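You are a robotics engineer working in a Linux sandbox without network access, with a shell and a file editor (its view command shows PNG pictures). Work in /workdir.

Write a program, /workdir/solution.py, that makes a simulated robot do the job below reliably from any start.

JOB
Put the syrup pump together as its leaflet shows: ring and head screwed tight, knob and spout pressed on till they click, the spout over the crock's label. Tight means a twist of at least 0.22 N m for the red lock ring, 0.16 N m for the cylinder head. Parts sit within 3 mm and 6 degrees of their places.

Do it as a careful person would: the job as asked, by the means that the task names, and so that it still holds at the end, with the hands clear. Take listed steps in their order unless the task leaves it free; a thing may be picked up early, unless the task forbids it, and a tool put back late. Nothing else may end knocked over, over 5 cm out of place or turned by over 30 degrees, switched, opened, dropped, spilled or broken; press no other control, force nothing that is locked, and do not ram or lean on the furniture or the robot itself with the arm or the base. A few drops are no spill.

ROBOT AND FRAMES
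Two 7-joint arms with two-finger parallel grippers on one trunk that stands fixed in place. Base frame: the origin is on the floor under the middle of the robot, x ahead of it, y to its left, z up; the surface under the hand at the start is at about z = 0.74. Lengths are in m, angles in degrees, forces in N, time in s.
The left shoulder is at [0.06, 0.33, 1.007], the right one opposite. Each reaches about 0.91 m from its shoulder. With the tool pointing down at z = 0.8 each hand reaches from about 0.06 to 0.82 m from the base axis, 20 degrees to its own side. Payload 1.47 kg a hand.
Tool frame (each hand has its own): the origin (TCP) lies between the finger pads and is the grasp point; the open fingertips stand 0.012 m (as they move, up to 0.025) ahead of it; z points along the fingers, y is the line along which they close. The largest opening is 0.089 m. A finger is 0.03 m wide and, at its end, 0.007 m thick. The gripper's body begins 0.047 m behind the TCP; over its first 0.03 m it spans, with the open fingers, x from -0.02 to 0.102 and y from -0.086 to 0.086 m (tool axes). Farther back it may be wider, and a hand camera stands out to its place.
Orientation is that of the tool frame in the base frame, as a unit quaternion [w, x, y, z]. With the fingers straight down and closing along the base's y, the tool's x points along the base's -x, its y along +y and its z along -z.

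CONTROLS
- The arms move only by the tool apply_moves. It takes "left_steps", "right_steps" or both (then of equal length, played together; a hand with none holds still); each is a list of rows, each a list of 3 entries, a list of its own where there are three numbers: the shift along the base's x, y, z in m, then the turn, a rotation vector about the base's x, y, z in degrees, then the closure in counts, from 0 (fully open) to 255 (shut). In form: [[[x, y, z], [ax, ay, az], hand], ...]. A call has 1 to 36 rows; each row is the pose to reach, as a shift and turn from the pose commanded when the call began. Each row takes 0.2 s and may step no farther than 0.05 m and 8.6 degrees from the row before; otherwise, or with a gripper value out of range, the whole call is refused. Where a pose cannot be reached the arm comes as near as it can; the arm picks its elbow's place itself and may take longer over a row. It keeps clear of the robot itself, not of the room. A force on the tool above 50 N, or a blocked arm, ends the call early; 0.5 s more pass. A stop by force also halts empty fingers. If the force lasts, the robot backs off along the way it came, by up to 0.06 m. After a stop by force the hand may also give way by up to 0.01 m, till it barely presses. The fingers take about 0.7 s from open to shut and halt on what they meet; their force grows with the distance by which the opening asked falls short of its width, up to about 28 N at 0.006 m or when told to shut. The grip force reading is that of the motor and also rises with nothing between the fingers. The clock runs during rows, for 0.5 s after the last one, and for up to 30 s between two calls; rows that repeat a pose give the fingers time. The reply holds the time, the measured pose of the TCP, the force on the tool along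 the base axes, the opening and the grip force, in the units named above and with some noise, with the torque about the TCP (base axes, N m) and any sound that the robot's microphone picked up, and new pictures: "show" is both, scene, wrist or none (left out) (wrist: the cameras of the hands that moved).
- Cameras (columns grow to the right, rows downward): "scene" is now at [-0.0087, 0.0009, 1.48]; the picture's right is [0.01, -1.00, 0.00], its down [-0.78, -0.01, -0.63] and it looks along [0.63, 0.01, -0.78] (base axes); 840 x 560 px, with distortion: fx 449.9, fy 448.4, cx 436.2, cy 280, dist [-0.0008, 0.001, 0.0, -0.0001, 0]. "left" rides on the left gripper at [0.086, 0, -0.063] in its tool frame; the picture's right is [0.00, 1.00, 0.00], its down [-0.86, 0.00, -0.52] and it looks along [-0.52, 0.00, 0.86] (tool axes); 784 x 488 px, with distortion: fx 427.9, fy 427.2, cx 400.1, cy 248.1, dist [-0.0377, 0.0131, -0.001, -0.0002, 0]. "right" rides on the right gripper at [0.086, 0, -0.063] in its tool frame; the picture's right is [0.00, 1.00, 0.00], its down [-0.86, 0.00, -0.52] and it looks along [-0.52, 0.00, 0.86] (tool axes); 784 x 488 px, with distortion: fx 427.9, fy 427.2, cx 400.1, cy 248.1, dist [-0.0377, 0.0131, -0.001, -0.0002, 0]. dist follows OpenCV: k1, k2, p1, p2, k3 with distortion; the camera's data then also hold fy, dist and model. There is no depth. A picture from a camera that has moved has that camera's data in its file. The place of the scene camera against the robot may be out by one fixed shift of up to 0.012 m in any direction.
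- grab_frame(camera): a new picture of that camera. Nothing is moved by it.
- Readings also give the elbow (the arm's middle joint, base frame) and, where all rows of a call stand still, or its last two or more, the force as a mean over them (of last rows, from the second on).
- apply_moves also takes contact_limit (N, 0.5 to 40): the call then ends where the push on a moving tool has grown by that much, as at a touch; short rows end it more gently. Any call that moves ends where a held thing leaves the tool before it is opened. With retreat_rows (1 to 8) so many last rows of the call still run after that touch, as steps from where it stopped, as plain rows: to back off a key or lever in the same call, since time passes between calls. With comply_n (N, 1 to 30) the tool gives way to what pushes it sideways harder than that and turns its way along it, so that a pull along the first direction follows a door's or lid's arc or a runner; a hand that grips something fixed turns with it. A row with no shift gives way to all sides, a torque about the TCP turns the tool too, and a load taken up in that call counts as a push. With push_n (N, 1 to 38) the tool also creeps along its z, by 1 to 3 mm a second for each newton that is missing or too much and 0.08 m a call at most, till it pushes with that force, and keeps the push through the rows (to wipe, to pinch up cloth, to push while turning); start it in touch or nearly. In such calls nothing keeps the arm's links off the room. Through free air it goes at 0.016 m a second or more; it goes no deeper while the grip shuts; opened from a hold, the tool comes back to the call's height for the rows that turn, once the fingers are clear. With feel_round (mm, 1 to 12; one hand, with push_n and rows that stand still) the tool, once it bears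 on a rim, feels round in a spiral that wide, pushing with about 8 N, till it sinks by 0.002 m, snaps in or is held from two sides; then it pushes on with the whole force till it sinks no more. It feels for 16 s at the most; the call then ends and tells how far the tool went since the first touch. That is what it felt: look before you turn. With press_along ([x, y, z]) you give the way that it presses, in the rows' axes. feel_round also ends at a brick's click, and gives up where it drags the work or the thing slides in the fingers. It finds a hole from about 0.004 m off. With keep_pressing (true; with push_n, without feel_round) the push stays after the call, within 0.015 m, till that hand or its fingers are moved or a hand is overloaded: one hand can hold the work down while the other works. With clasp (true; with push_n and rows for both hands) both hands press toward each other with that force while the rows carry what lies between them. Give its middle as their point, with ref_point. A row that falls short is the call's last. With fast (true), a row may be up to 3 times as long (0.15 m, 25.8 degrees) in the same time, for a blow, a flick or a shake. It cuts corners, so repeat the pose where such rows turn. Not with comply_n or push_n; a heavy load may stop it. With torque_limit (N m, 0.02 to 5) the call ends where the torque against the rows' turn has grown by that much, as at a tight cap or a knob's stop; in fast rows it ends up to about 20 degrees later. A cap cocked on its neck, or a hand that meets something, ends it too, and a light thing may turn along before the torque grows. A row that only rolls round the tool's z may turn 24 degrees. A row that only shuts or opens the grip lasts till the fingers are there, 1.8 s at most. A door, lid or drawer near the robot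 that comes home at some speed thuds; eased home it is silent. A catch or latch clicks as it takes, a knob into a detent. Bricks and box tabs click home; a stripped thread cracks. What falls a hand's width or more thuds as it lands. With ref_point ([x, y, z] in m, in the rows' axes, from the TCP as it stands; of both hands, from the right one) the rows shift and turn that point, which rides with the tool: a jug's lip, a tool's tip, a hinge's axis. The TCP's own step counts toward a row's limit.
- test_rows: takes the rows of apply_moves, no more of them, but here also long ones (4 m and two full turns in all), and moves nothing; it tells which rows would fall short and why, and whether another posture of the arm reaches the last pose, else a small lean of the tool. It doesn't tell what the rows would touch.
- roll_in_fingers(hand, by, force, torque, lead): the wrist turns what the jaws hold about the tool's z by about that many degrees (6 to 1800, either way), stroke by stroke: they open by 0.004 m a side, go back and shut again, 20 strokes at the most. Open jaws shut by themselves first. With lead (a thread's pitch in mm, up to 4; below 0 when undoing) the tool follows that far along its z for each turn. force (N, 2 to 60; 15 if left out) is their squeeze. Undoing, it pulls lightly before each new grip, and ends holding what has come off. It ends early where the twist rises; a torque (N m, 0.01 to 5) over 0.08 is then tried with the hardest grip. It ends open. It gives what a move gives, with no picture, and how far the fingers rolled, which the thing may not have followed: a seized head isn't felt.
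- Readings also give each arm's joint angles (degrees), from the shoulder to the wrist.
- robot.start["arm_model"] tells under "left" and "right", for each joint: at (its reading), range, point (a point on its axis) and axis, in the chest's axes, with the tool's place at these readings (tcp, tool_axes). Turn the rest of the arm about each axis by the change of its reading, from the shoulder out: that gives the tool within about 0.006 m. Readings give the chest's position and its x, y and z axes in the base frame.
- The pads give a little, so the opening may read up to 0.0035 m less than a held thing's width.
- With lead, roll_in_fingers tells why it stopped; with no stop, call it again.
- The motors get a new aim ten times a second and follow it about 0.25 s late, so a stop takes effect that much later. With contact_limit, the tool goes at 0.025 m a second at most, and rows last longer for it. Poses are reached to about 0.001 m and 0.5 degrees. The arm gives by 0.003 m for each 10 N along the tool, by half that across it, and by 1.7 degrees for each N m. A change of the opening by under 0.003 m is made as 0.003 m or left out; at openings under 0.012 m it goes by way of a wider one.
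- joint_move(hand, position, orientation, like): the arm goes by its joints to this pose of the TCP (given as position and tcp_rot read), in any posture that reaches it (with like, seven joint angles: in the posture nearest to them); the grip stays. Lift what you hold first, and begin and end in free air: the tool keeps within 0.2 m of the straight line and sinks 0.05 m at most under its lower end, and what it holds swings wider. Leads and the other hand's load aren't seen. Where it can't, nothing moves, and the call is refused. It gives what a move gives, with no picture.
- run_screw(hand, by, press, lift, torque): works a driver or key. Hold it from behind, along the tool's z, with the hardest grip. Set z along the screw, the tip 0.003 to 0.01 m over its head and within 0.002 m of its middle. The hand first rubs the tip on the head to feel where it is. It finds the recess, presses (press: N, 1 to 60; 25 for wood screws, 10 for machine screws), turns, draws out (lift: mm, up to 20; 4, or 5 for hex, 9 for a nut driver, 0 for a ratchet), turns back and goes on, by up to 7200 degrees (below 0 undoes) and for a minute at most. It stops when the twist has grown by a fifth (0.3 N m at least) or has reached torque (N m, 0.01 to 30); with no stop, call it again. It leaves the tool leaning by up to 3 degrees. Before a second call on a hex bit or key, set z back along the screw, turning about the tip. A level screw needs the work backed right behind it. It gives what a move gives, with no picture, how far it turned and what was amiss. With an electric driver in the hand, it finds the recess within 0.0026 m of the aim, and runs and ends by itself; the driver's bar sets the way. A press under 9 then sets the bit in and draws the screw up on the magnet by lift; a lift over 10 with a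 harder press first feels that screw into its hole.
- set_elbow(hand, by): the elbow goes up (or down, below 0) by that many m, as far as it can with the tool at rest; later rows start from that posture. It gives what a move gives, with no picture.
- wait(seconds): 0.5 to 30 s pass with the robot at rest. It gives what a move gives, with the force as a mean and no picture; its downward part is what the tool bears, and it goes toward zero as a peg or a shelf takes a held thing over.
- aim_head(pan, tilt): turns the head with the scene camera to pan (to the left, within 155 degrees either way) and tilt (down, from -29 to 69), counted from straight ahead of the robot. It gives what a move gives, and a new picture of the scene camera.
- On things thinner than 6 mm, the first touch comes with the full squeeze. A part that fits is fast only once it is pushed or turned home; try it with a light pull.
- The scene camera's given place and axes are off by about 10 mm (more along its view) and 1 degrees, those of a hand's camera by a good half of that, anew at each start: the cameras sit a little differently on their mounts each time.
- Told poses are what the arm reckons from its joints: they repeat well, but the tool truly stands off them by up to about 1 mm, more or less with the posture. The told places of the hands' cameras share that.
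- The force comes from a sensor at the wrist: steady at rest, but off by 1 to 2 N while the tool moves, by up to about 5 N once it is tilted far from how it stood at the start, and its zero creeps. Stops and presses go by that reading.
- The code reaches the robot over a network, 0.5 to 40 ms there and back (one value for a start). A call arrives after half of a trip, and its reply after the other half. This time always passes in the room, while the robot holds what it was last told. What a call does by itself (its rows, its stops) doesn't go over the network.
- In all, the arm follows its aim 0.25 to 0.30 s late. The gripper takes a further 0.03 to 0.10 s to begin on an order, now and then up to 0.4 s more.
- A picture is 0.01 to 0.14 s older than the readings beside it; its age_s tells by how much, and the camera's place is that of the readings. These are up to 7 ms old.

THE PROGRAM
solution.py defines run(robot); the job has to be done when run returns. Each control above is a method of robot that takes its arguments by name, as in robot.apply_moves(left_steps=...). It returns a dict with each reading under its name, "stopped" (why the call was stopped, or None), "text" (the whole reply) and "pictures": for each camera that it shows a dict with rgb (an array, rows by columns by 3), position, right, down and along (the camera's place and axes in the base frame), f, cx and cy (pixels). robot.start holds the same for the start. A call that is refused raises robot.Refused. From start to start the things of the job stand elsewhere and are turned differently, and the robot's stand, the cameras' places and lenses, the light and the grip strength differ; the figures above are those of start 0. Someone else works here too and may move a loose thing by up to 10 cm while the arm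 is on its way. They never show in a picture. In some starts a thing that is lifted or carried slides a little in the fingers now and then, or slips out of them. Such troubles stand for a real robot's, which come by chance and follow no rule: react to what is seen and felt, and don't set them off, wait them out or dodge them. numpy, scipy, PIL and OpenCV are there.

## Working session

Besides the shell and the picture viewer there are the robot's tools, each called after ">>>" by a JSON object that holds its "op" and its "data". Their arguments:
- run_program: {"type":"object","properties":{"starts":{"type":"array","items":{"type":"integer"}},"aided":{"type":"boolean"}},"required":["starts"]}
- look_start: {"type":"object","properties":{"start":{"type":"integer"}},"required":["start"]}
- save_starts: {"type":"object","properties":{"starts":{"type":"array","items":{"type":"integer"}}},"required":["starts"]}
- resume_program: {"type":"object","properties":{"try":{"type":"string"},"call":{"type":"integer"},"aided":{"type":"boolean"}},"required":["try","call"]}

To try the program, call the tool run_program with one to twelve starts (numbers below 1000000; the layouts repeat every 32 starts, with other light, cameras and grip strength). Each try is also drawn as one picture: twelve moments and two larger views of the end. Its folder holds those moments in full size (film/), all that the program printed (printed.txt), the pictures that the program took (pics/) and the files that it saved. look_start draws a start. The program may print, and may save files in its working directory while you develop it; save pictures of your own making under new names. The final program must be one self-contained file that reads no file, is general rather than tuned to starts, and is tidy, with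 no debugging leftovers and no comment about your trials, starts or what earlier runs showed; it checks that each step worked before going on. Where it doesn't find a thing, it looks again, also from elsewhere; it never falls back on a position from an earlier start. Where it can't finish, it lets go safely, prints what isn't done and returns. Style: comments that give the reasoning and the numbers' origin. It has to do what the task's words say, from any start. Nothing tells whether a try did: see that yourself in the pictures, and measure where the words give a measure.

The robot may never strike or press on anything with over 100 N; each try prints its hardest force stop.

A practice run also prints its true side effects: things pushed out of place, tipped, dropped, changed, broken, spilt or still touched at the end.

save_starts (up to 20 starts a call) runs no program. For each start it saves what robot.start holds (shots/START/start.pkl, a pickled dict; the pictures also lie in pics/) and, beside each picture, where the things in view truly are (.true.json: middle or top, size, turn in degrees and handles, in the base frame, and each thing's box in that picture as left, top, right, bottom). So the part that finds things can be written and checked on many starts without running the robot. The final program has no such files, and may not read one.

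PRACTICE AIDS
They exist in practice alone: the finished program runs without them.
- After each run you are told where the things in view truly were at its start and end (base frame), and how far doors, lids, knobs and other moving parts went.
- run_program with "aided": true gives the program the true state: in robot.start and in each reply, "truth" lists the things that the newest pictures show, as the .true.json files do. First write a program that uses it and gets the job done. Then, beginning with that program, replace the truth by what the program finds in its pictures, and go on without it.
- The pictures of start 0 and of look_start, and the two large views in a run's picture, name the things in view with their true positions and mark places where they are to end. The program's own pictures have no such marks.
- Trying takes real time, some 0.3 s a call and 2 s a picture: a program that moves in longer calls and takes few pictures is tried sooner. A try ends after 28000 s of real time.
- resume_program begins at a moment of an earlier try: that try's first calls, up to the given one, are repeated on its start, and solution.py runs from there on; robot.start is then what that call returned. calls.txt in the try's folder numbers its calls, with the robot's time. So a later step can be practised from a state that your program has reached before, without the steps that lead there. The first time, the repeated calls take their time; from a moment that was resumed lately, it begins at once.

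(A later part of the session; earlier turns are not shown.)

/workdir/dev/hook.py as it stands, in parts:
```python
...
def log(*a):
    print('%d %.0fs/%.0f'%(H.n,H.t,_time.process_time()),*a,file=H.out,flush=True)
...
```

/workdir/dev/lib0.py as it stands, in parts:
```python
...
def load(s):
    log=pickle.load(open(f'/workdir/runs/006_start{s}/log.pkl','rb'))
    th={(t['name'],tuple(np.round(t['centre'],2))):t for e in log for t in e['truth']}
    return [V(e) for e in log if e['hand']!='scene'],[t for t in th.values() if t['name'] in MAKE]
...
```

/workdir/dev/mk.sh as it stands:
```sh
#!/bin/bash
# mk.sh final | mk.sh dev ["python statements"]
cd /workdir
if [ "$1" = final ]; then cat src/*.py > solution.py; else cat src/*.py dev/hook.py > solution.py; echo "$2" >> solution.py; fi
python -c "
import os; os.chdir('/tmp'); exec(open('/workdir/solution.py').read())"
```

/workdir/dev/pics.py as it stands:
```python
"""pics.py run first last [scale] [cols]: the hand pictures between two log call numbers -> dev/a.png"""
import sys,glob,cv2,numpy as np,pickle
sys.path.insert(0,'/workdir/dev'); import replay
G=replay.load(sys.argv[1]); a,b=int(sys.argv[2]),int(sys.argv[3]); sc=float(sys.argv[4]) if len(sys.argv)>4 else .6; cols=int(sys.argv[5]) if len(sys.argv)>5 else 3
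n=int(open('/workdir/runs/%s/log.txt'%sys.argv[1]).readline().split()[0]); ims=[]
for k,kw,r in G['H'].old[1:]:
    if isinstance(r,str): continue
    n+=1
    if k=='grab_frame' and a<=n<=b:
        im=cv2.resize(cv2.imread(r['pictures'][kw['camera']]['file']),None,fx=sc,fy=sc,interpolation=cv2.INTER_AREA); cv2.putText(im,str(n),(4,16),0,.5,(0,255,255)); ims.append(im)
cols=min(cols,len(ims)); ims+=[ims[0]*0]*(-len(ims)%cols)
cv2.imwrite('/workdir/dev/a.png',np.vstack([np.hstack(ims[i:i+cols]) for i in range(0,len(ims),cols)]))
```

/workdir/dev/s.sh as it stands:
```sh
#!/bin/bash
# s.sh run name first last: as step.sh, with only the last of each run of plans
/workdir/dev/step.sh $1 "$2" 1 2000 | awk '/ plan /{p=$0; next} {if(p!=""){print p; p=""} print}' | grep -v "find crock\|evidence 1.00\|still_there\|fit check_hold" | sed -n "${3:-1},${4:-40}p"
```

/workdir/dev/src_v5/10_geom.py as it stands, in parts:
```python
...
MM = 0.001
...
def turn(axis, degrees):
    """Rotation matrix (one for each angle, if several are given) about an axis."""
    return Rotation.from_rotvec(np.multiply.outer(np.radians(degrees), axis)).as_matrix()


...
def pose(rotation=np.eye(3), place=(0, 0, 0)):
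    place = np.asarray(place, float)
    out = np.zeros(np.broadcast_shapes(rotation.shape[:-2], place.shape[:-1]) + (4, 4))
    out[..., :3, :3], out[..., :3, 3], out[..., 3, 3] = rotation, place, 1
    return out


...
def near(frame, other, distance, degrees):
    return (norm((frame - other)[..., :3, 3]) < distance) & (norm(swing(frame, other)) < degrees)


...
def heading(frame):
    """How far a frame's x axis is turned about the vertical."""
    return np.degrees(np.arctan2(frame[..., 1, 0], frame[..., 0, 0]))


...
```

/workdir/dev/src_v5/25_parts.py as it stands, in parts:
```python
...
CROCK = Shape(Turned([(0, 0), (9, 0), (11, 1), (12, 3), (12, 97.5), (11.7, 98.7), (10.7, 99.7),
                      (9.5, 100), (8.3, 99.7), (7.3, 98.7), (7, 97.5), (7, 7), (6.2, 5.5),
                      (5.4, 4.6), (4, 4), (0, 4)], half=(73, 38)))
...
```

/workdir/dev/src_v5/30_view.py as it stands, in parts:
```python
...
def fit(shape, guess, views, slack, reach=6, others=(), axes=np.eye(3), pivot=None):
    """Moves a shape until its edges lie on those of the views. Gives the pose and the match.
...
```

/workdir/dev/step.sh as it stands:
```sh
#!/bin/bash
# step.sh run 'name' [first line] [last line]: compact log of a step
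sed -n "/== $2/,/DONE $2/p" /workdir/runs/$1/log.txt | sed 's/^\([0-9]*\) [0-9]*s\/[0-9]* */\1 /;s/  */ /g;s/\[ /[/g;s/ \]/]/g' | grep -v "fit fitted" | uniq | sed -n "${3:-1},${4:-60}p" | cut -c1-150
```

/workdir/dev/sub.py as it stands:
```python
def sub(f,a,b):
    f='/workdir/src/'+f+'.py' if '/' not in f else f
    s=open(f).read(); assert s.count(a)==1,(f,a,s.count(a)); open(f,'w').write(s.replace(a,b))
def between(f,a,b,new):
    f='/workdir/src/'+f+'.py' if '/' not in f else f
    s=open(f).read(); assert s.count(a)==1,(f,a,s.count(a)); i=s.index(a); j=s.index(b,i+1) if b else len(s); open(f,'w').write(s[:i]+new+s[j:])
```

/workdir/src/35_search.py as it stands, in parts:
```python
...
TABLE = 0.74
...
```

>>> {"op": "resume_program", "data": {"try": "041_start127", "call": 704, "aided": true}}

```text
start 127: the program ran to its end; ended at 1381 s after 109 calls; force stops 0; side effects: none; picture: runs/042_start127/film.png
truly, at the start (base frame, m): syrup crock middle [0.444, 0.15, 0.79], turned 82.0 degrees; pump body middle [0.526, 0.291, 0.804], turned -77.0 degrees; crock cover middle [0.558, 0.459, 0.748], turned -98.0 degrees; large valve ball middle [0.346, -0.081, 0.749], turned 176.0 degrees; small valve ball middle [0.711, -0.01, 0.746], turned 163.0 degrees; pump spring middle [0.572, 0.106, 0.775], turned -36.0 degrees; plunger middle [0.35, 0.039, 0.787], turned 60.0 degrees; portion collar middle [0.677, 0.247, 0.746], turned -46.0 degrees; portion collar middle [0.552, 0.04, 0.754], turned -105.0 degrees; red lock ring middle [0.363, 0.268, 0.746], turned -104.0 degrees; cylinder head middle [0.369, 0.451, 0.748], turned 47.0 degrees; pump knob middle [0.694, 0.142, 0.753], turned 117.0 degrees; pump spout middle [0.491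, -0.095, 0.775], turned -90.0 degrees; drying board middle [0.515, -0.03, 0.754], turned -90.0 degrees; black roller middle [0.575, -0.205, 0.765], turned -90.0 degrees; crumb pan middle [0.4, -0.3, 0.749], turned -90.0 degrees
truly, at the end (base frame, m): syrup crock middle [0.444, 0.15, 0.79], turned 82.0 degrees; pump body middle [0.446, 0.148, 0.81], turned 81.0 degrees; crock cover middle [0.445, 0.149, 0.848], turned 82.0 degrees; plunger middle [0.407, 0.154, 0.887], turned -57.0 degrees; portion collar middle [0.407, 0.154, 0.898], turned 51.0 degrees; portion collar middle [0.406, 0.154, 0.886], turned -84.0 degrees; red lock ring middle [0.406, 0.155, 0.849], turned -15.0 degrees; cylinder head middle [0.406, 0.155, 0.872], turned -60.0 degrees; pump knob middle [0.407, 0.154, 0.937], turned -33.0 degrees; pump spout middle [0.527, 0.136, 0.885], turned 81.0 degrees; brass thumb nut middle [0.38, -0.504, 0.748], turned -90.0 degrees; green nozzle cap middle [0.38, -0.566, 0.75], turned -90.0 degrees; brass thumb nut middle [0.38, -0.442, 0.748], turned -90.0 degrees; batter nozzle middle [0.38, -0.635, 0.769], turned -90.0 degrees; nozzle holder middle [0.38, -0.635, 0.753], turned -90.0 degrees; roller frame middle [0.525, -0.56, 0.806], turned -90.0 degrees
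The pump is together.
```

```bash
cd /workdir; export OMP_NUM_THREADS=1 OPENBLAS_NUM_THREADS=1; grep "OFF\|fit off\|bearing\|touches" runs/042_start127/log.txt | cut -c1-170; python - <<'E'
import pickle
with open('/workdir/runs/042_start127/rec.pkl','rb') as f:
    n=703
    try:
        while 1:
            k,kw,r=pickle.load(f); n+=1
            for s in('left','right'):
                if k=='apply_moves' and s+'_steps' in kw and r[s+'_position'][2]<.9: print(n,s,len(kw[s+'_steps']),r[s+'_width'],r[s+'_position'],r[s+'_contact_force'],r[s+'_torque'],[round(x*1e3,1) for x in kw[s+'_steps'][-1][0]])
    except EOFError: pass
E
python dev/pics.py 042_start127 704 720 .6 2
```

```text
722 1224s/3     fit off_centre m0.37 [ 0.   0.  -0.5] [ 0.2 -1.   0.2]
722 1224s/3     fit off_centre m0.52 [-0.  -0.  -0.4] [ 2.2 -2.8  3. ]
722 1224s/3   OFF seen [-1.9  2.1 -2.7] -0.1 ('pump body', [-2.0, 2.0, 0.0]) ('crock cover', [-3.0, 3.0, 0.0]) [0.444, 0.15, 0.79] 82.0
722 1224s/4   bearing w30 5.8 left pad[ 0.  0. 13.] pick hd-8 ln0 place hd-8 ln0
733 1255s/20     touches reach_for False [ 0.   0.1 -0.4] [-0.7  0.7  0.6]
758 1289s/21     fit off_centre m0.39 [0.  0.  0.1] [ 2.7 -0.1  0.3]
758 1289s/21     fit off_centre m0.32 [-0.  -0.   0.2] [ 1.9 -2.2  3. ]
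758 1289s/21   OFF seen [ 0.8  2.1 -2.7] -0.1 ('pump body', [1.0, 2.0, 0.0]) ('crock cover', [0.0, 2.0, 0.0]) [0.444, 0.15, 0.79] 82.0
758 1289s/22   bearing w30 5.8 left pad[ 0.  0. 13.] pick hd-8 ln0 place hd-8 ln0
769 1312s/30     touches reach_for False [-0.2 -0.1 -0.2] [-0.6  0.7  0.6]
794 1346s/32     fit off_centre m0.39 [ 0.   0.  -0.5] [ 1.1 -3.1  0.3]
794 1346s/32     fit off_centre m0.47 [-0.  -0.  -0.4] [-0.3 -2.7  2.6]
794 1346s/32   OFF seen [ 1.4 -0.2 -2.3] -0.1 ('pump body', [2.0, -1.0, 0.0]) ('crock cover', [1.0, 0.0, 0.0]) [0.444, 0.15, 0.79] 82.0
794 1346s/32   bearing w30 5.8 left pad[ 0.  0. 13.] pick hd-8 ln0 place hd-8 ln0
805 1369s/41     touches reach_for False [0.1 0.2 0.2] [-0.7  0.4  0.4]
733 left 16 0.0404 [0.4927, 0.1452, 0.8803] [-0.7, 0.7, 0.6] [-0.1, -0.09, -0.02] [-0.3, -0.1, -45.4]
734 left 1 0.0296 [0.4927, 0.145, 0.8804] [-0.6, -0.5, 0.6] [-0.12, -0.13, -0.03] [0.0, 0.0, 0.0]
735 left 6 0.0296 [0.4939, 0.1439, 0.8832] [-1.1, 1.4, -5.1] [-0.17, -0.26, -0.05] [1.9, -1.7, 4.6]
736 left 1 0.0296 [0.4952, 0.1427, 0.8832] [-2.4, 1.0, -5.0] [-0.14, -0.24, -0.03] [0.7, -0.6, -0.2]
737 left 1 0.0392 [0.4955, 0.1426, 0.8833] [-0.6, 0.5, 0.4] [-0.08, -0.08, -0.02] [0.0, 0.0, 0.0]
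769 left 16 0.0404 [0.4952, 0.1449, 0.8805] [-0.6, 0.7, 0.6] [-0.1, -0.08, -0.01] [-0.3, -0.6, -45.5]
770 left 1 0.0296 [0.4952, 0.1448, 0.8808] [-0.6, 0.3, 1.0] [-0.08, -0.11, -0.02] [0.0, 0.0, 0.0]
771 left 5 0.0296 [0.4941, 0.1428, 0.8828] [-1.7, 0.7, -4.4] [-0.04, -0.15, -0.02] [-0.8, -1.9, 4.4]
772 left 1 0.0296 [0.4941, 0.1428, 0.8829] [-2.8, 0.5, -4.6] [-0.06, -0.12, -0.02] [0.3, 0.1, 0.4]
773 left 1 0.0396 [0.4952, 0.1427, 0.8825] [-0.5, 0.5, 0.5] [-0.07, -0.07, -0.02] [0.0, 0.0, 0.0]
805 left 15 0.04 [0.496, 0.1426, 0.8809] [-0.7, 0.4, 0.4] [-0.08, -0.1, -0.02] [0.3, -0.0, -44.7]
806 left 1 0.0296 [0.4959, 0.1427, 0.8807] [-1.2, 0.7, 0.6] [-0.07, -0.09, -0.02] [0.0, 0.0, 0.0]
807 left 5 0.0296 [0.4942, 0.1431, 0.8828] [-1.9, 0.6, -5.6] [-0.09, -0.26, -0.03] [-1.3, 0.2, 4.6]
808 left 1 0.0296 [0.4943, 0.143, 0.883] [-2.4, 0.6, -6.1] [-0.05, -0.21, -0.03] [0.4, -0.2, 0.5]
809 left 1 0.0396 [0.4954, 0.143, 0.8821] [-0.7, 0.7, 0.2] [-0.11, -0.11, -0.02] [0.0, 0.0, 0.0]
```

View /workdir/dev/a.png

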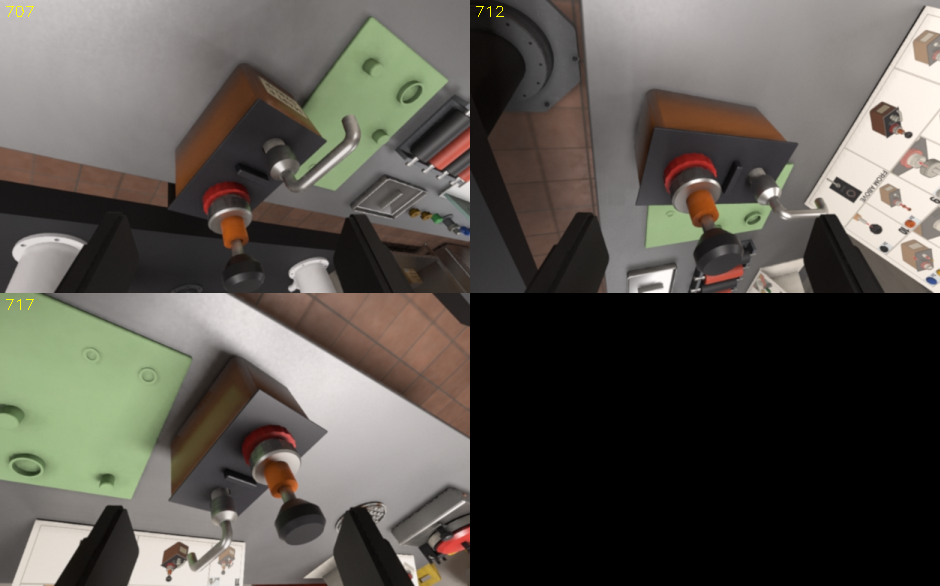

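```bash
cd /workdir; export OMP_NUM_THREADS=1 OPENBLAS_NUM_THREADS=1; python - <<'E'
import sys; sys.path.insert(0,'/workdir/dev')
from sub import sub,between
sub('70_job',"""        return [fit(shape, now, views, (0.02, 0.02, 2, 2, 2, 1), 5, [(other, now)])[0]
                for shape, other in ((pump, CROCK), (CROCK, pump))]
""","""        seen = [fit(shape, now, views, (0.02, 0.02, 2, 2, 2, 1), 5, [(other, now)])[0]
                for shape, other in ((pump, CROCK), (CROCK, pump))]
        return [pose(turn(Z, heading(frame)), [*frame[:2, 3], TABLE]) for frame in seen]
""")
sub('70_job',"near(pump, crock, 1.5 * MM, 3)","near(pump, crock, 1.5 * MM, 1.2)")
E
dev/mk.sh dev "H.resume=('041_start127',704)"; cat > dev/cen.py <<'E'
import pickle,sys,os
os.system("grep OFF /workdir/runs/%s/log.txt | cut -c1-150"%sys.argv[1])
with open('/workdir/runs/%s/rec.pkl'%sys.argv[1],'rb') as f:
    try:
        while 1:
            k,kw,r=pickle.load(f)
            for s in('left','right'):
                if k=='apply_moves' and s+'_steps' in kw and r[s+'_position'][2]<.9: print(s,len(kw[s+'_steps']),r[s+'_width'],r[s+'_position'],r[s+'_contact_force'],r[s+'_torque'],[round(x*1e3,1) for x in kw[s+'_steps'][-1][0]])
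    except EOFError: pass
E
```

```text
(no output)
```

>>> {"op": "resume_program", "data": {"try": "041_start127", "call": 704, "aided": true}}

```text
start 127: the program ran to its end; ended at 1293 s after 56 calls; force stops 0; side effects: none; picture: runs/043_start127/film.png
truly, at the start (base frame, m): syrup crock middle [0.444, 0.15, 0.79], turned 82.0 degrees; pump body middle [0.526, 0.291, 0.804], turned -77.0 degrees; crock cover middle [0.558, 0.459, 0.748], turned -98.0 degrees; large valve ball middle [0.346, -0.081, 0.749], turned 176.0 degrees; small valve ball middle [0.711, -0.01, 0.746], turned 163.0 degrees; pump spring middle [0.572, 0.106, 0.775], turned -36.0 degrees; plunger middle [0.35, 0.039, 0.787], turned 60.0 degrees; portion collar middle [0.677, 0.247, 0.746], turned -46.0 degrees; portion collar middle [0.552, 0.04, 0.754], turned -105.0 degrees; red lock ring middle [0.363, 0.268, 0.746], turned -104.0 degrees; cylinder head middle [0.369, 0.451, 0.748], turned 47.0 degrees; pump knob middle [0.694, 0.142, 0.753], turned 117.0 degrees; pump spout middle [0.491, -0.095, 0.775], turned -90.0 degrees; drying board middle [0.515, -0.03, 0.754], turned -90.0 degrees; black roller middle [0.575, -0.205, 0.765], turned -90.0 degrees; crumb pan middle [0.4, -0.3, 0.749], turned -90.0 degrees
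truly, at the end (base frame, m): syrup crock middle [0.444, 0.15, 0.79], turned 82.0 degrees; pump body middle [0.445, 0.149, 0.81], turned 82.0 degrees; crock cover middle [0.444, 0.15, 0.848], turned 82.0 degrees; plunger middle [0.406, 0.155, 0.887], turned -57.0 degrees; portion collar middle [0.406, 0.154, 0.898], turned 52.0 degrees; portion collar middle [0.407, 0.154, 0.886], turned -82.0 degrees; red lock ring middle [0.405, 0.155, 0.849], turned -14.0 degrees; cylinder head middle [0.405, 0.155, 0.872], turned -60.0 degrees; pump knob middle [0.406, 0.155, 0.937], turned -32.0 degrees; pump spout middle [0.526, 0.138, 0.885], turned 81.0 degrees; brass thumb nut middle [0.38, -0.504, 0.748], turned -90.0 degrees; green nozzle cap middle [0.38, -0.566, 0.75], turned -90.0 degrees; brass thumb nut middle [0.38, -0.442, 0.748], turned -90.0 degrees; batter nozzle middle [0.38, -0.635, 0.769], turned -90.0 degrees; nozzle holder middle [0.38, -0.635, 0.753], turned -90.0 degrees; roller frame middle [0.525, -0.56, 0.806], turned -90.0 degrees
The pump is together.
```

```bash
cd /workdir; python dev/cen.py 043_start127
```

```text
722 1224s/3   OFF seen [-1.8  2.2  0. ] -0.1 ('pump body', [-2.0, 2.0, 0.0]) ('crock cover', [-3.0, 3.0, 0.0]) [0.444, 0.15, 0.79] 82.0
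758 1288s/21   OFF seen [ 0.6 -0.1  0. ] 0.0 ('pump body', [1.0, -1.0, 0.0]) ('crock cover', [0.0, 0.0, 0.0]) [0.444, 0.15, 0.79] 82.0
left 16 0.0404 [0.493, 0.1448, 0.8808] [-0.8, 0.5, 0.7] [-0.07, -0.11, -0.02] [0.4, 0.3, -45.0]
left 1 0.0296 [0.493, 0.1448, 0.8809] [-0.9, 0.4, 0.9] [-0.08, -0.12, -0.02] [0.0, 0.0, 0.0]
left 4 0.0296 [0.4944, 0.1429, 0.8812] [-1.4, 1.2, -3.4] [-0.11, -0.19, -0.08] [1.9, -2.1, 1.9]
left 1 0.0296 [0.4948, 0.1425, 0.8816] [-0.8, 0.3, -2.8] [-0.2, -0.12, 0.06] [0.5, -0.2, -0.4]
left 1 0.0396 [0.4947, 0.1426, 0.8825] [-0.8, 0.4, 0.6] [-0.07, -0.11, -0.03] [0.0, 0.0, 0.0]
```

```bash
cd /workdir; dev/mk.sh dev "
H.drop={'collar':2}
_mp=Job.make_plan
def _mp2(j,p):
    if p.round and p.grips[-1].tipped and 70<lean(p.pose)<110 and not getattr(p,'done',0):
        g,f=p.grips,j.failures; p.grips=g[-1:]; j.failures=f+[(j.arm,np.eye(4))]*2
        try: return _mp(j,p)
        finally: p.grips=g; j.failures=f
    return _mp(j,p)
Job.make_plan=_mp2
_after(Job,'take',lambda r,j,p:setattr(p,'done',j.plan.grip.tipped))
_rl=Arm.release
def _rl2(a):
    if a.held and a.held.sealed and a.held in a.bench.levels: a.move(shifted(a.tool,7*MM*unit(a.tool[:3,0]*[1,1,0])),2)
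    _rl(a)
Arm.release=_rl2
"
```

```text
(no output)
```

>>> {"op": "run_program", "data": {"starts": [138,143,157,158], "aided": true}}

```text
start 138: the program ran to its end; ended at 1524 s after 928 calls; force stops 0; side effects: none; picture: runs/044_start138/film.png
truly, at the start (base frame, m): syrup crock middle [0.632, 0.062, 0.79], turned -89.0 degrees; pump body middle [0.674, 0.227, 0.804], turned -95.0 degrees; crock cover middle [0.639, 0.377, 0.748], turned -99.0 degrees; large valve ball middle [0.724, -0.021, 0.749], turned -16.0 degrees; small valve ball middle [0.728, -0.145, 0.754], turned -109.0 degrees; pump spring middle [0.491, -0.2, 0.783], turned -140.0 degrees; plunger middle [0.429, -0.123, 0.787], turned -120.0 degrees; portion collar middle [0.65, -0.134, 0.754], turned 0.0 degrees; portion collar middle [0.804, -0.121, 0.746], turned 115.0 degrees; red lock ring middle [0.48, 0.14, 0.746], turned 88.0 degrees; cylinder head middle [0.541, 0.239, 0.748], turned -139.0 degrees; pump knob middle [0.527, -0.082, 0.763], turned 7.0 degrees; pump spout middle [0.591, -0.195, 0.775], turned -90.0 degrees; drying board middle [0.615, -0.13, 0.754], turned -90.0 degrees; crumb pan middle [0.5, -0.4, 0.749], turned -90.0 degrees; black roller middle [0.675, -0.305, 0.765], turned -90.0 degrees
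truly, at the end (base frame, m): syrup crock middle [0.632, 0.062, 0.79], turned -89.0 degrees; pump body middle [0.633, 0.062, 0.81], turned -90.0 degrees; crock cover middle [0.632, 0.063, 0.848], turned -90.0 degrees; small valve ball middle [0.583, 0.062, 0.859], turned 172.0 degrees; plunger middle [0.673, 0.063, 0.887], turned -161.0 degrees; portion collar middle [0.673, 0.063, 0.898], turned 36.0 degrees; portion collar middle [0.673, 0.063, 0.886], turned 19.0 degrees; red lock ring middle [0.673, 0.062, 0.849], turned 99.0 degrees; cylinder head middle [0.673, 0.062, 0.872], turned -128.0 degrees; pump knob middle [0.673, 0.063, 0.937], turned 23.0 degrees; pump spout middle [0.55, 0.062, 0.885], turned -89.0 degrees; brass thumb nut middle [0.48, -0.542, 0.748], turned -90.0 degrees; brass thumb nut middle [0.48, -0.604, 0.748], turned -90.0 degrees; crumb pan middle [0.5, -0.4, 0.749], turned -90.0 degrees; green nozzle cap middle [0.48, -0.666, 0.75], turned -90.0 degrees; nozzle holder middle [0.48, -0.735, 0.753], turned -90.0 degrees
spring: it slipped out of the fingers
collar: it slipped out of the fingers
collar: it slipped out of the fingers
The pump is together.

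start 143: the program ran to its end; ended at 1484 s after 910 calls; force stops 0; side effects: none; picture: runs/044_start143/film.png
truly, at the start (base frame, m): syrup crock middle [0.664, 0.099, 0.79], turned -97.0 degrees; pump body middle [0.69, 0.236, 0.804], turned 76.0 degrees; crock cover middle [0.644, 0.402, 0.748], turned -109.0 degrees; large valve ball middle [0.472, 0.2, 0.749], turned 71.0 degrees; small valve ball middle [0.5, -0.199, 0.746], turned -95.0 degrees; pump spring middle [0.536, 0.107, 0.775], turned 33.0 degrees; plunger middle [0.516, -0.096, 0.796], turned 23.0 degrees; portion collar middle [0.748, -0.066, 0.754], turned -41.0 degrees; portion collar middle [0.445, -0.039, 0.746], turned -74.0 degrees; red lock ring middle [0.488, 0.368, 0.746], turned -70.0 degrees; cylinder head middle [0.547, 0.23, 0.748], turned -54.0 degrees; pump knob middle [0.625, -0.086, 0.761], turned 69.0 degrees; pump spout middle [0.591, -0.145, 0.775], turned -90.0 degrees; drying board middle [0.615, -0.08, 0.754], turned -90.0 degrees; crumb pan middle [0.5, -0.35, 0.749], turned -90.0 degrees; black roller middle [0.675, -0.255, 0.765], turned -90.0 degrees
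truly, at the end (base frame, m): syrup crock middle [0.661, 0.098, 0.79], turned -97.0 degrees; pump body middle [0.661, 0.098, 0.81], turned -97.0 degrees; crock cover middle [0.662, 0.097, 0.848], turned -97.0 degrees; plunger middle [0.701, 0.093, 0.887], turned 74.0 degrees; portion collar middle [0.701, 0.092, 0.886], turned -164.0 degrees; portion collar middle [0.701, 0.092, 0.898], turned -94.0 degrees; red lock ring middle [0.701, 0.093, 0.849], turned -68.0 degrees; cylinder head middle [0.701, 0.093, 0.872], turned 42.0 degrees; pump knob middle [0.701, 0.093, 0.937], turned 132.0 degrees; pump spout middle [0.579, 0.108, 0.885], turned -96.0 degrees; brass thumb nut middle [0.48, -0.492, 0.748], turned -90.0 degrees; brass thumb nut middle [0.48, -0.554, 0.748], turned -90.0 degrees; green nozzle cap middle [0.48, -0.616, 0.75], turned -90.0 degrees; batter nozzle middle [0.48, -0.685, 0.769], turned -90.0 degrees; crumb pan middle [0.5, -0.35, 0.749], turned -90.0 degrees; nozzle holder middle [0.48, -0.685, 0.753], turned -90.0 degrees
collar: it slipped out of the fingers
collar: it slipped out of the fingers
The pump is together.

start 157: the program ran to its end; ended at 1141 s after 683 calls; force stops 0; side effects: none; picture: runs/044_start157/film.png
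truly, at the start (base frame, m): syrup crock middle [0.668, 0.002, 0.79], turned -86.0 degrees; pump body middle [0.563, 0.132, 0.804], turned -95.0 degrees; crock cover middle [0.636, 0.281, 0.748], turned -104.0 degrees; large valve ball middle [0.513, 0.013, 0.749], turned -97.0 degrees; small valve ball middle [0.698, -0.115, 0.754], turned 125.0 degrees; pump spring middle [0.69, -0.212, 0.783], turned 0.0 degrees; plunger middle [0.482, -0.32, 0.787], turned 21.0 degrees; portion collar middle [0.451, 0.148, 0.746], turned -7.0 degrees; portion collar middle [0.51, -0.076, 0.752], turned -76.0 degrees; red lock ring middle [0.423, -0.019, 0.746], turned 126.0 degrees; cylinder head middle [0.453, 0.292, 0.748], turned -29.0 degrees; pump knob middle [0.713, -0.292, 0.757], turned -98.0 degrees; pump spout middle [0.376, -0.131, 0.752], turned 17.0 degrees; crumb pan middle [0.45, -0.45, 0.749], turned -90.0 degrees; black roller middle [0.625, -0.355, 0.765], turned -90.0 degrees; red roller middle [0.625, -0.417, 0.765], turned -90.0 degrees
truly, at the end (base frame, m): syrup crock middle [0.668, 0.002, 0.79], turned -87.0 degrees; pump body middle [0.669, 0.002, 0.81], turned -88.0 degrees; crock cover middle [0.668, 0.003, 0.848], turned -87.0 degrees; large valve ball middle [0.709, 0.004, 0.771], turned -112.0 degrees; small valve ball middle [0.617, 0.001, 0.859], turned -53.0 degrees; plunger middle [0.709, 0.004, 0.888], turned -34.0 degrees; portion collar middle [0.636, 0.01, 0.856], turned -85.0 degrees; portion collar middle [0.51, -0.076, 0.752], turned -76.0 degrees; red lock ring middle [0.709, 0.004, 0.849], turned -138.0 degrees; cylinder head middle [0.709, 0.004, 0.872], turned -56.0 degrees; pump knob middle [0.713, -0.292, 0.757], turned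 -98.0 degrees; pump spout middle [0.376, -0.131, 0.752], turned 17.0 degrees; drying board middle [0.565, -0.18, 0.754], turned -90.0 degrees; syrup pump leaflet middle [0.909, 0.064, 0.873], turned -85.0 degrees; black thumb nut middle [0.565, 0.662, 0.822], turned -90.0 degrees; black roller middle [0.625, -0.355, 0.765], turned -90.0 degrees
cover: it slipped out of the fingers
collar: it slipped out of the fingers
collar: no hand can get at it

start 158: the program ran to its end; ended at 1297 s after 752 calls; force stops 0; side effects: none; picture: runs/044_start158/film.png
truly, at the start (base frame, m): syrup crock middle [0.57, 0.11, 0.79], turned -90.0 degrees; pump body middle [0.581, 0.226, 0.804], turned -91.0 degrees; crock cover middle [0.645, 0.387, 0.748], turned -89.0 degrees; large valve ball middle [0.385, 0.177, 0.749], turned 38.0 degrees; small valve ball middle [0.701, 0.208, 0.746], turned -3.0 degrees; pump spring middle [0.408, -0.184, 0.754], turned 92.0 degrees; plunger middle [0.522, -0.19, 0.795], turned -35.0 degrees; portion collar middle [0.599, -0.01, 0.754], turned 144.0 degrees; portion collar middle [0.599, -0.075, 0.754], turned -166.0 degrees; red lock ring middle [0.386, -0.096, 0.746], turned 162.0 degrees; cylinder head middle [0.48, 0.389, 0.748], turned -45.0 degrees; pump knob middle [0.723, 0.03, 0.76], turned 2.0 degrees; pump spout middle [0.416, 0.087, 0.752], turned 98.0 degrees; crumb pan middle [0.45, -0.35, 0.749], turned -90.0 degrees; drying board middle [0.577, -0.098, 0.754], turned -89.0 degrees; black roller middle [0.625, -0.255, 0.765], turned -90.0 degrees
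truly, at the end (base frame, m): syrup crock middle [0.571, 0.109, 0.79], turned -90.0 degrees; pump body middle [0.57, 0.109, 0.81], turned -92.0 degrees; crock cover middle [0.57, 0.109, 0.848], turned -92.0 degrees; plunger middle [0.61, 0.108, 0.888], turned -112.0 degrees; portion collar middle [0.61, 0.108, 0.886], turned 76.0 degrees; portion collar middle [0.605, 0.053, 0.753], turned 180.0 degrees; red lock ring middle [0.61, 0.108, 0.849], turned 167.0 degrees; cylinder head middle [0.61, 0.108, 0.872], turned -125.0 degrees; pump knob middle [0.723, 0.03, 0.76], turned 2.0 degrees; pump spout middle [0.416, 0.087, 0.752], turned 98.0 degrees; brass thumb nut middle [0.43, -0.492, 0.748], turned -90.0 degrees; brass thumb nut middle [0.43, -0.554, 0.748], turned -90.0 degrees; green nozzle cap middle [0.43, -0.616, 0.75], turned -90.0 degrees; batter nozzle middle [0.43, -0.685, 0.769], turned -90.0 degrees; crumb pan middle [0.45, -0.35, 0.749], turned -90.0 degrees; nozzle holder middle [0.43, -0.685, 0.753], turned -90.0 degrees
collar: it slipped out of the fingers
collar: it slipped out of the fingers
```

```bash
cd /workdir; export OMP_NUM_THREADS=1 OPENBLAS_NUM_THREADS=1; for s in 138 143 157 158; do echo "-- $s"; grep "OFF" runs/044_start$s/log.txt | cut -c12-120;  dev/s.sh 044_start$s plunger 9 30 | grep "sight\|bearing" | cut -c1-100; done; dev/s.sh 044_start157 collar 5 20 | cut -c1-130;  grep -A40 "DROP" runs/044_start158/log.txt | tail -32 | grep "collar" | cut -c1-130; grep -h "plan w12" runs/044_*/log.txt | wc -l;  for s in 138 143; do dev/s.sh 044_start$s collar 1 100 | grep "plan\|find" | cut -c1-110; done
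```

```text
-- 138
54   OFF seen [1.  1.2 0. ] -0.7 ('pump body', [2.0, 1.0, -1.0]) ('crock cover', [1.0, 1.0, -1.0]) [0.632, 0.
57   OFF seen [-0.1  0.9  0. ] -0.4 ('pump body', [1.0, 0.0, -1.0]) ('crock cover', [0.0, 1.0, -1.0]) [0.632,
447 fit sight m0.48 [-0.4 0.5 -0.] [0.9 -0.2 0.2]
-- 143
77   OFF seen [ 0.5 -0.8  0. ] -1.3 ('pump body', [0.0, 0.0, -2.0]) ('crock cover', [1.0, -1.0, -2.0]) [0.661
80   OFF seen [ 0.4 -0.3  0. ] -0.2 ('pump body', [0.0, 0.0, 0.0]) ('crock cover', [1.0, -1.0, 0.0]) [0.661, 
420 fit sight m0.42 [1.6 2.3 -0.] [-0.1 -0.1 1.7]
420 bearing w12 0.8 left pad[0. 0. 13.] pick hd-23 ln15 place hd-23 ln15
426 fit sight m0.41 [1.5 2.1 0.] [0.3 0.1 0.8]
443 fit sight m0.40 [0.1 -0.2 -0.] [0.1 0.1 0.9]
-- 157
466 fit sight m0.45 [-0.8 2.4 -0.] [0.7 -0.4 1.7]
466 bearing w12 1.4 right pad[0. 0. 13.] pick hd18 ln30 place hd18 ln30
472 fit sight m0.47 [-1. 2.5 -0.] [0.3 -0.6 1.8]
489 fit sight m0.45 [0.2 0.7 -0.] [0.2 -0.6 1.4]
-- 158
425 fit sight m0.42 [0.6 0.2 0.] [0.1 0.2 0.2]
626 touches take False [0.4 0.2 0.3] [-0.2 -0.4 0.2]
628 taken w 0.0259 28.0
634 hold [0.68 -0.006 1.017] hd146.4 ln14.8 err[-0.6 -0. 0.9] true hd114 ln15
634 measure crock m0.43 [0.668 0.003 0.79] hd-177.3 ln0.0 err[-0.5 0.5 0.4] true hd-177 ln0
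634 DROP collar [0.6827, -0.012, 1.04]
635 STOP the held thing left the tool
635 TROUBLE collar it slipped out of the fingers @ assemble put_on aim go swing_over
647 == collar
658 find collar m0.16 [0.834 0.101 0.75] hd33.9 ln33.4 err[197.6 90.7 -105.5] true hd-175 ln90
658 find collar m0.49 [0.635 0.01 0.857] hd-174.1 ln90.0 err[-1. 0.5 0.8] true hd-175 ln90
658 plan none
658 TROUBLE collar no hand can get at it @ assemble take approach _mp2 make_plan
671 == collar
682 find collar m0.27 [0.843 0.091 0.753] hd117.4 ln79.0 err[206.7 81.3 -102.6] true hd-175 ln90
682 find collar m0.47 [0.635 0.01 0.857] hd-174.2 ln90.0 err[-1. 0.5 0.6] true hd-175 ln90
682 plan none
596 987s/153   measure collar m0.66 [ 0.599 -0.075  0.753] hd-93.5 ln0.0 err[-0.3  0.1 -0.6] true hd104 ln0
604 1001s/154 DROP collar [0.6045, 0.0247, 0.9598]
605 1004s/154 TROUBLE collar it slipped out of the fingers @ assemble put_on aim look_closely go move
622 1024s/162 == collar
633 1047s/164   find collar m0.10 [0.802 0.093 0.753] hd26.8 ln29.8 err[197.   40.1  -0.3] true hd90 ln90
633 1047s/172   find collar m0.18 [0.575 0.047 0.852] hd87.7 ln66.6 err[-35.  -61.4 -34.5] true hd-14 ln0
644 1071s/174   find collar m0.14 [0.808 0.086 0.753] hd116.0 ln82.6 err[202.7  33.4  -0. ] true hd90 ln90
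644 1071s/183   find collar m0.17 [0.567 0.047 0.851] hd87.2 ln67.3 err[-43.  -60.7 -35.1] true hd-14 ln0
655 1094s/185   find collar m0.14 [0.789 0.088 0.754] hd34.5 ln83.7 err[184.   35.4   0.5] true hd90 ln90
655 1094s/197   find collar m0.15 [0.79  0.09  0.751] hd38.7 ln77.4 err[185.1  36.6  -2.4] true hd90 ln90
666 1123s/198   find collar m0.00 none
666 1123s/208   find collar m0.17 [0.469 0.111 0.845] hd-0.0 ln72.2 err[-141.2    2.6  -41.2] true hd-14 ln0
678 1151s/209   find collar m0.00 none
678 1151s/220   find collar m0.04 [ 0.451 -0.414  0.859] hd-179.7 ln52.5 err[-147.6 -339.3   20.3] true hd104 ln0
692 1178s/221   find collar m0.00 none
692 1178s/230   find collar m0.09 [0.617 0.51  0.763] hd63.6 ln59.0 err[   6.5  401.8 -123. ] true hd-14 ln0
705 1205s/232   find collar m0.02 [ 1.05  -0.449  0.753] hd61.3 ln87.2 err[ 449.6 -373.6   -1.1] true hd104 ln0
705 1205s/241   find collar m0.07 [ 0.834 -0.449  0.872] hd-173.7 ln83.6 err[ 234.7 -373.9   33.3] true hd104 ln0
720 1239s/243   find collar m0.04 [0.617 0.526 0.753] hd-118.0 ln86.7 err[   6.6  418.4 -133.1] true hd-14 ln0
720 1239s/252   find collar m0.18 [0.863 0.215 0.912] hd-162.1 ln67.2 err[253.4 106.5  26.4] true hd-14 ln0
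736 1272s/253   find collar m0.00 none
736 1272s/261   find collar m0.00 none
750 1297s/262   find collar m0.00 none
750 1297s/269   find collar m0.00 none
750 1297s/269 TROUBLE collar the collar isn't to be seen @ assemble take recover
50
561 plan w26 8.4 right pad[-9. -0. 22.] pick hd12 ln22 place hd30 ln22
570 plan w26 6.9 right pad[-9. -0. 22.] pick hd12 ln22 place hd45 ln22
605 find collar m0.15 [0.819 0.186 0.751] hd33.0 ln30.7 err[184.6 159.2 -97.8] true hd36 ln180
605 find collar m0.65 [0.634 0.028 0.848] hd2.9 ln0.0 err[0.3 0.5 -1.3] true hd36 ln180
605 plan w26 11.6 left pad[-12. -0. 20.] pick hd-102 ln0 place hd75 ln0
613 plan w26 7.2 left pad[-12. 0. 20.] pick hd-101 ln7 place hd-30 ln7
653 find collar m0.47 [0.453 0.286 0.749] hd55.2 ln90.0 err[-0.7 2.1 -4.1] true hd-129 ln90
653 find collar m0.00 none
653 plan w26 16.5 left pad[-12. 0. 18.] pick hd-125 ln0 place hd-90 ln90
653 plan w12 3.1 left pad[-0. -0. 13.] pick hd145 ln7 place hd-45 ln7
661 plan w12 2.5 left pad[-0. -0. 13.] pick hd141 ln7 place hd-45 ln7
688 find collar m0.48 [0.473 0.021 0.75] hd90.5 ln90.0 err[1. -1. -2.6] true hd90 ln90
688 find collar m0.48 [0.473 0.021 0.75] hd90.4 ln90.0 err[1.1 -1. -2.7] true hd90 ln90
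688 plan w26 18.4 left pad[-12. 0. 18.] pick hd90 ln0 place hd-90 ln90
688 plan w26 18.4 left pad[-12. 0. 18.] pick hd90 ln0 place hd-90 ln90
694 plan w26 18.0 left pad[-12. 0. 18.] pick hd90 ln0 place hd-90 ln90
729 plan w26 5.4 left pad[0. 0. 22.] pick hd-35 ln25 place hd-15 ln7
737 plan w26 6.5 left pad[-9. -0. 22.] pick hd-51 ln22 place hd-15 ln22
558 plan w26 7.9 left pad[-11. -0. 21.] pick hd-27 ln30 place hd-24 ln30
566 plan w26 7.5 left pad[-11. 0. 21.] pick hd-28 ln30 place hd36 ln30
599 find collar m0.48 [0.585 -0.082 0.762] hd-143.2 ln90.0 err[-0.4 -1.1 1.3] true hd38 ln90
599 find collar m0.48 [0.585 -0.082 0.762] hd-142.9 ln90.0 err[-0.3 -1.1 1.3] true hd38 ln90
599 plan w26 17.9 left pad[-12. -0. 18.] pick hd-143 ln0 place hd52 ln90
599 plan w12 6.2 right pad[-12. 0. 18.] pick hd127 ln0 place hd135 ln0
607 plan w12 5.0 right pad[-12. 0. 18.] pick hd128 ln0 place hd135 ln0
643 find collar m0.62 [0.519 -0.027 0.753] hd-65.4 ln0.0 err[0.5 -1. -2.6] true hd58 ln180
643 find collar m0.62 [0.519 -0.027 0.753] hd-65.1 ln0.0 err[0.5 -1. -2.6] true hd58 ln180
643 plan w26 6.7 left pad[-9. 0. 21.] pick hd70 ln15 place hd-24 ln15
651 plan w26 5.4 left pad[0. 0. 22.] pick hd-69 ln7 place hd-24 ln7
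685 plan w26 5.9 left pad[-9. 0. 21.] pick hd-159 ln15 place hd-9 ln15
692 plan w26 5.9 left pad[0. 0. 22.] pick hd-4 ln7 place hd-24 ln7
```

```bash
cd /workdir; export OMP_NUM_THREADS=1 OPENBLAS_NUM_THREADS=1; python dev/pics.py 044_start158 623 644 .8 3; sed -n 18,125p src/35_search.py
```

```text
def fibonacci_sphere(count):
    height = np.linspace(-1, 1, count)
    return turn(Z, 137.5 * np.arange(count)) @ X * np.sqrt(1 - height ** 2)[:, None] \
        + np.outer(height, Z)


@lru_cache(16)
class Pattern:
    """A shape's outline as seen from all round, thinned to a few points for a quick search.

    After them comes the place of the seal, should it wear one.
    """

    SIDES = fibonacci_sphere(160)
    POINTS = 32

    def __init__(self, shape):
        outlines = []
        for side in self.SIDES:
            rows = shape.edges(shape.middle + 0.4 * side)
            run = np.cumsum(rows[:, 6] * norm(np.cross(rows[:, 3:6], side)))
            shares = (np.arange(self.POINTS) + 0.5) / self.POINTS
            rows = rows[np.searchsorted(run, shares * run[-1]), :6]
            outlines.append([*rows, [*SEAL.mean(0), *Z]])
        outlines = np.array(outlines, np.float32)
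        self.points, self.directions = outlines[..., :3] - shape.middle, outlines[..., 3:6]

    def pixels(self, view, middles, rotations):
        """For each rotation, about its own middle or a common one: the outline's pixels, and
        each edge's bearing.
        """
        middles, back = np.reshape(middles, (-1, 1, 3)), np.swapaxes(rotations, 1, 2)
        side = np.argmax(((view.eye - middles) @ rotations)[:, 0] @ self.SIDES.T, 1)
        points = middles + self.points[side] @ back
        pixels = view.project(points)
        run = view.project(points + self.directions[side] @ back * MM) - pixels
        bearing = np.round(np.arctan2(run[..., 0], -run[..., 1]) / np.pi * BEARINGS) % BEARINGS
        bearing[:, -1] = BEARINGS
        return pixels, bearing.astype(np.int32)


def edge_votes(view, colour, scale, margin):
    """For each bearing and pixel (at half size): how clear an edge of that colour runs near by.

    Edges that cross it count against it, so that clutter doesn't match every outline. What the
    view doesn't show, and a margin round the picture, count neither for nor against. One more
    layer counts against places that have no blue within a seal's radius.
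    """
    radius = 1.5 * MM * scale
    near = cv2.dilate(view.coloured(colour), disc(2 * radius))[::2, ::2]
    votes = np.array([cv2.GaussianBlur(cv2.dilate(edges * near, disc(radius)), (0, 0), 0.8 * radius)
                      for edges in view.bearings], np.int16)
    votes -= np.roll(votes, BEARINGS // 2, 0) // 2 + 25
    blue = cv2.dilate(view.coloured(BLUE)[::2, ::2], disc(9 * MM * scale))
    votes = np.vstack([votes, [np.where(blue, 0, -100)]]) * view.open[::2, ::2]
    return np.pad(votes.astype(np.int8), [(0, 0), (margin, margin), (margin, margin)])


def search(part, views, ground, odds, low, high, count=10):
    """The likeliest places of a part between two corners of the table, as (votes, rough poses
    there, the likeliest first).

    The part is tried in all its attitudes on a 4 mm grid. Within a tile of the grid it looks
    much the same, so one set of pixel offsets serves the whole tile. For any places, ground gives
    their heights and odds how much their votes count.
    """
    shape, rotations, size = part.shape, part.attitudes, 16
    lifts = -((shape.skin[::3] - shape.middle) @ rotations[:, 2].T).min(0)
    tile = np.mgrid[:size, :size, :1].reshape(3, -1).T * 4 * MM
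    corners = np.mgrid[low[0]:high[0]:size * 4 * MM, low[1]:high[1]:size * 4 * MM, :1]
    cells = corners.reshape(3, -1).T[:, None] + tile
    cells[..., 2] = ground(cells) + lifts.mean()
    scores = np.zeros(cells.shape[:2] + (len(rotations),), np.int16)
    for view in views:
        shown = np.flatnonzero(view.sees(cells).any(1))
        if not len(shown):
            continue
        scales = view.scale(cells[shown].mean(1))
        margin = int(scales.max() * shape.reach) + 2
        votes = edge_votes(view, part.colour, np.median(scales), margin)
        strides = np.array(votes.strides[::-1], np.int32)
        for i in shown:
            middle = cells[i].mean(0)
            pixels, bearing = Pattern(part.sketch or shape).pixels(view, middle, rotations)
            raised = view.project(middle + np.outer(lifts - lifts.mean(), Z)) - view.project(middle)
            offsets = np.int32(np.round((pixels - view.project(middle) + raised[:, None]) / 2))
            places = np.round(view.project(cells[i]) / 2).astype(np.int32)
            inside = np.all((places >= 0) & (places < view.bearings.shape[:0:-1]), 1)
            index = np.add.outer((offsets @ strides[:2] + bearing * strides[2]).T,
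                                 (places[inside] + margin) @ strides[:2])
            cast = votes.take(index, mode='clip')
            # Where a seal has to show, it weighs as much as a quarter of the outline.
            from_side = abs(unit(view.eye - middle) @ rotations[:, :, 2].T) < 0.75
            seal = cast[-1].T * np.int16(8 * part.sealed * from_side)
            scores[i, inside] += cast[:-1].sum(0, dtype=np.int16).T + seal
    best = (scores.max(2) * odds(cells)).ravel()
    cells, scores = cells.reshape(-1, 3), scores.reshape(-1, len(rotations))
    found = []
    while len(found) < count and best.max() > 0:
        close = np.flatnonzero(norm(cells - cells[np.argmax(best)]) < 0.3 * shape.reach + 5 * MM)
        middles = cells[close[scores[close].argmax(0)]] + np.outer(lifts - lifts.mean(), Z)
        poses = pose(rotations, middles) @ pose(place=-shape.middle)
        found.append((best.max(), poses[np.argsort(-scores[close].max(0))]))
        best[close], scores[close] = 0, 0
    return found
```

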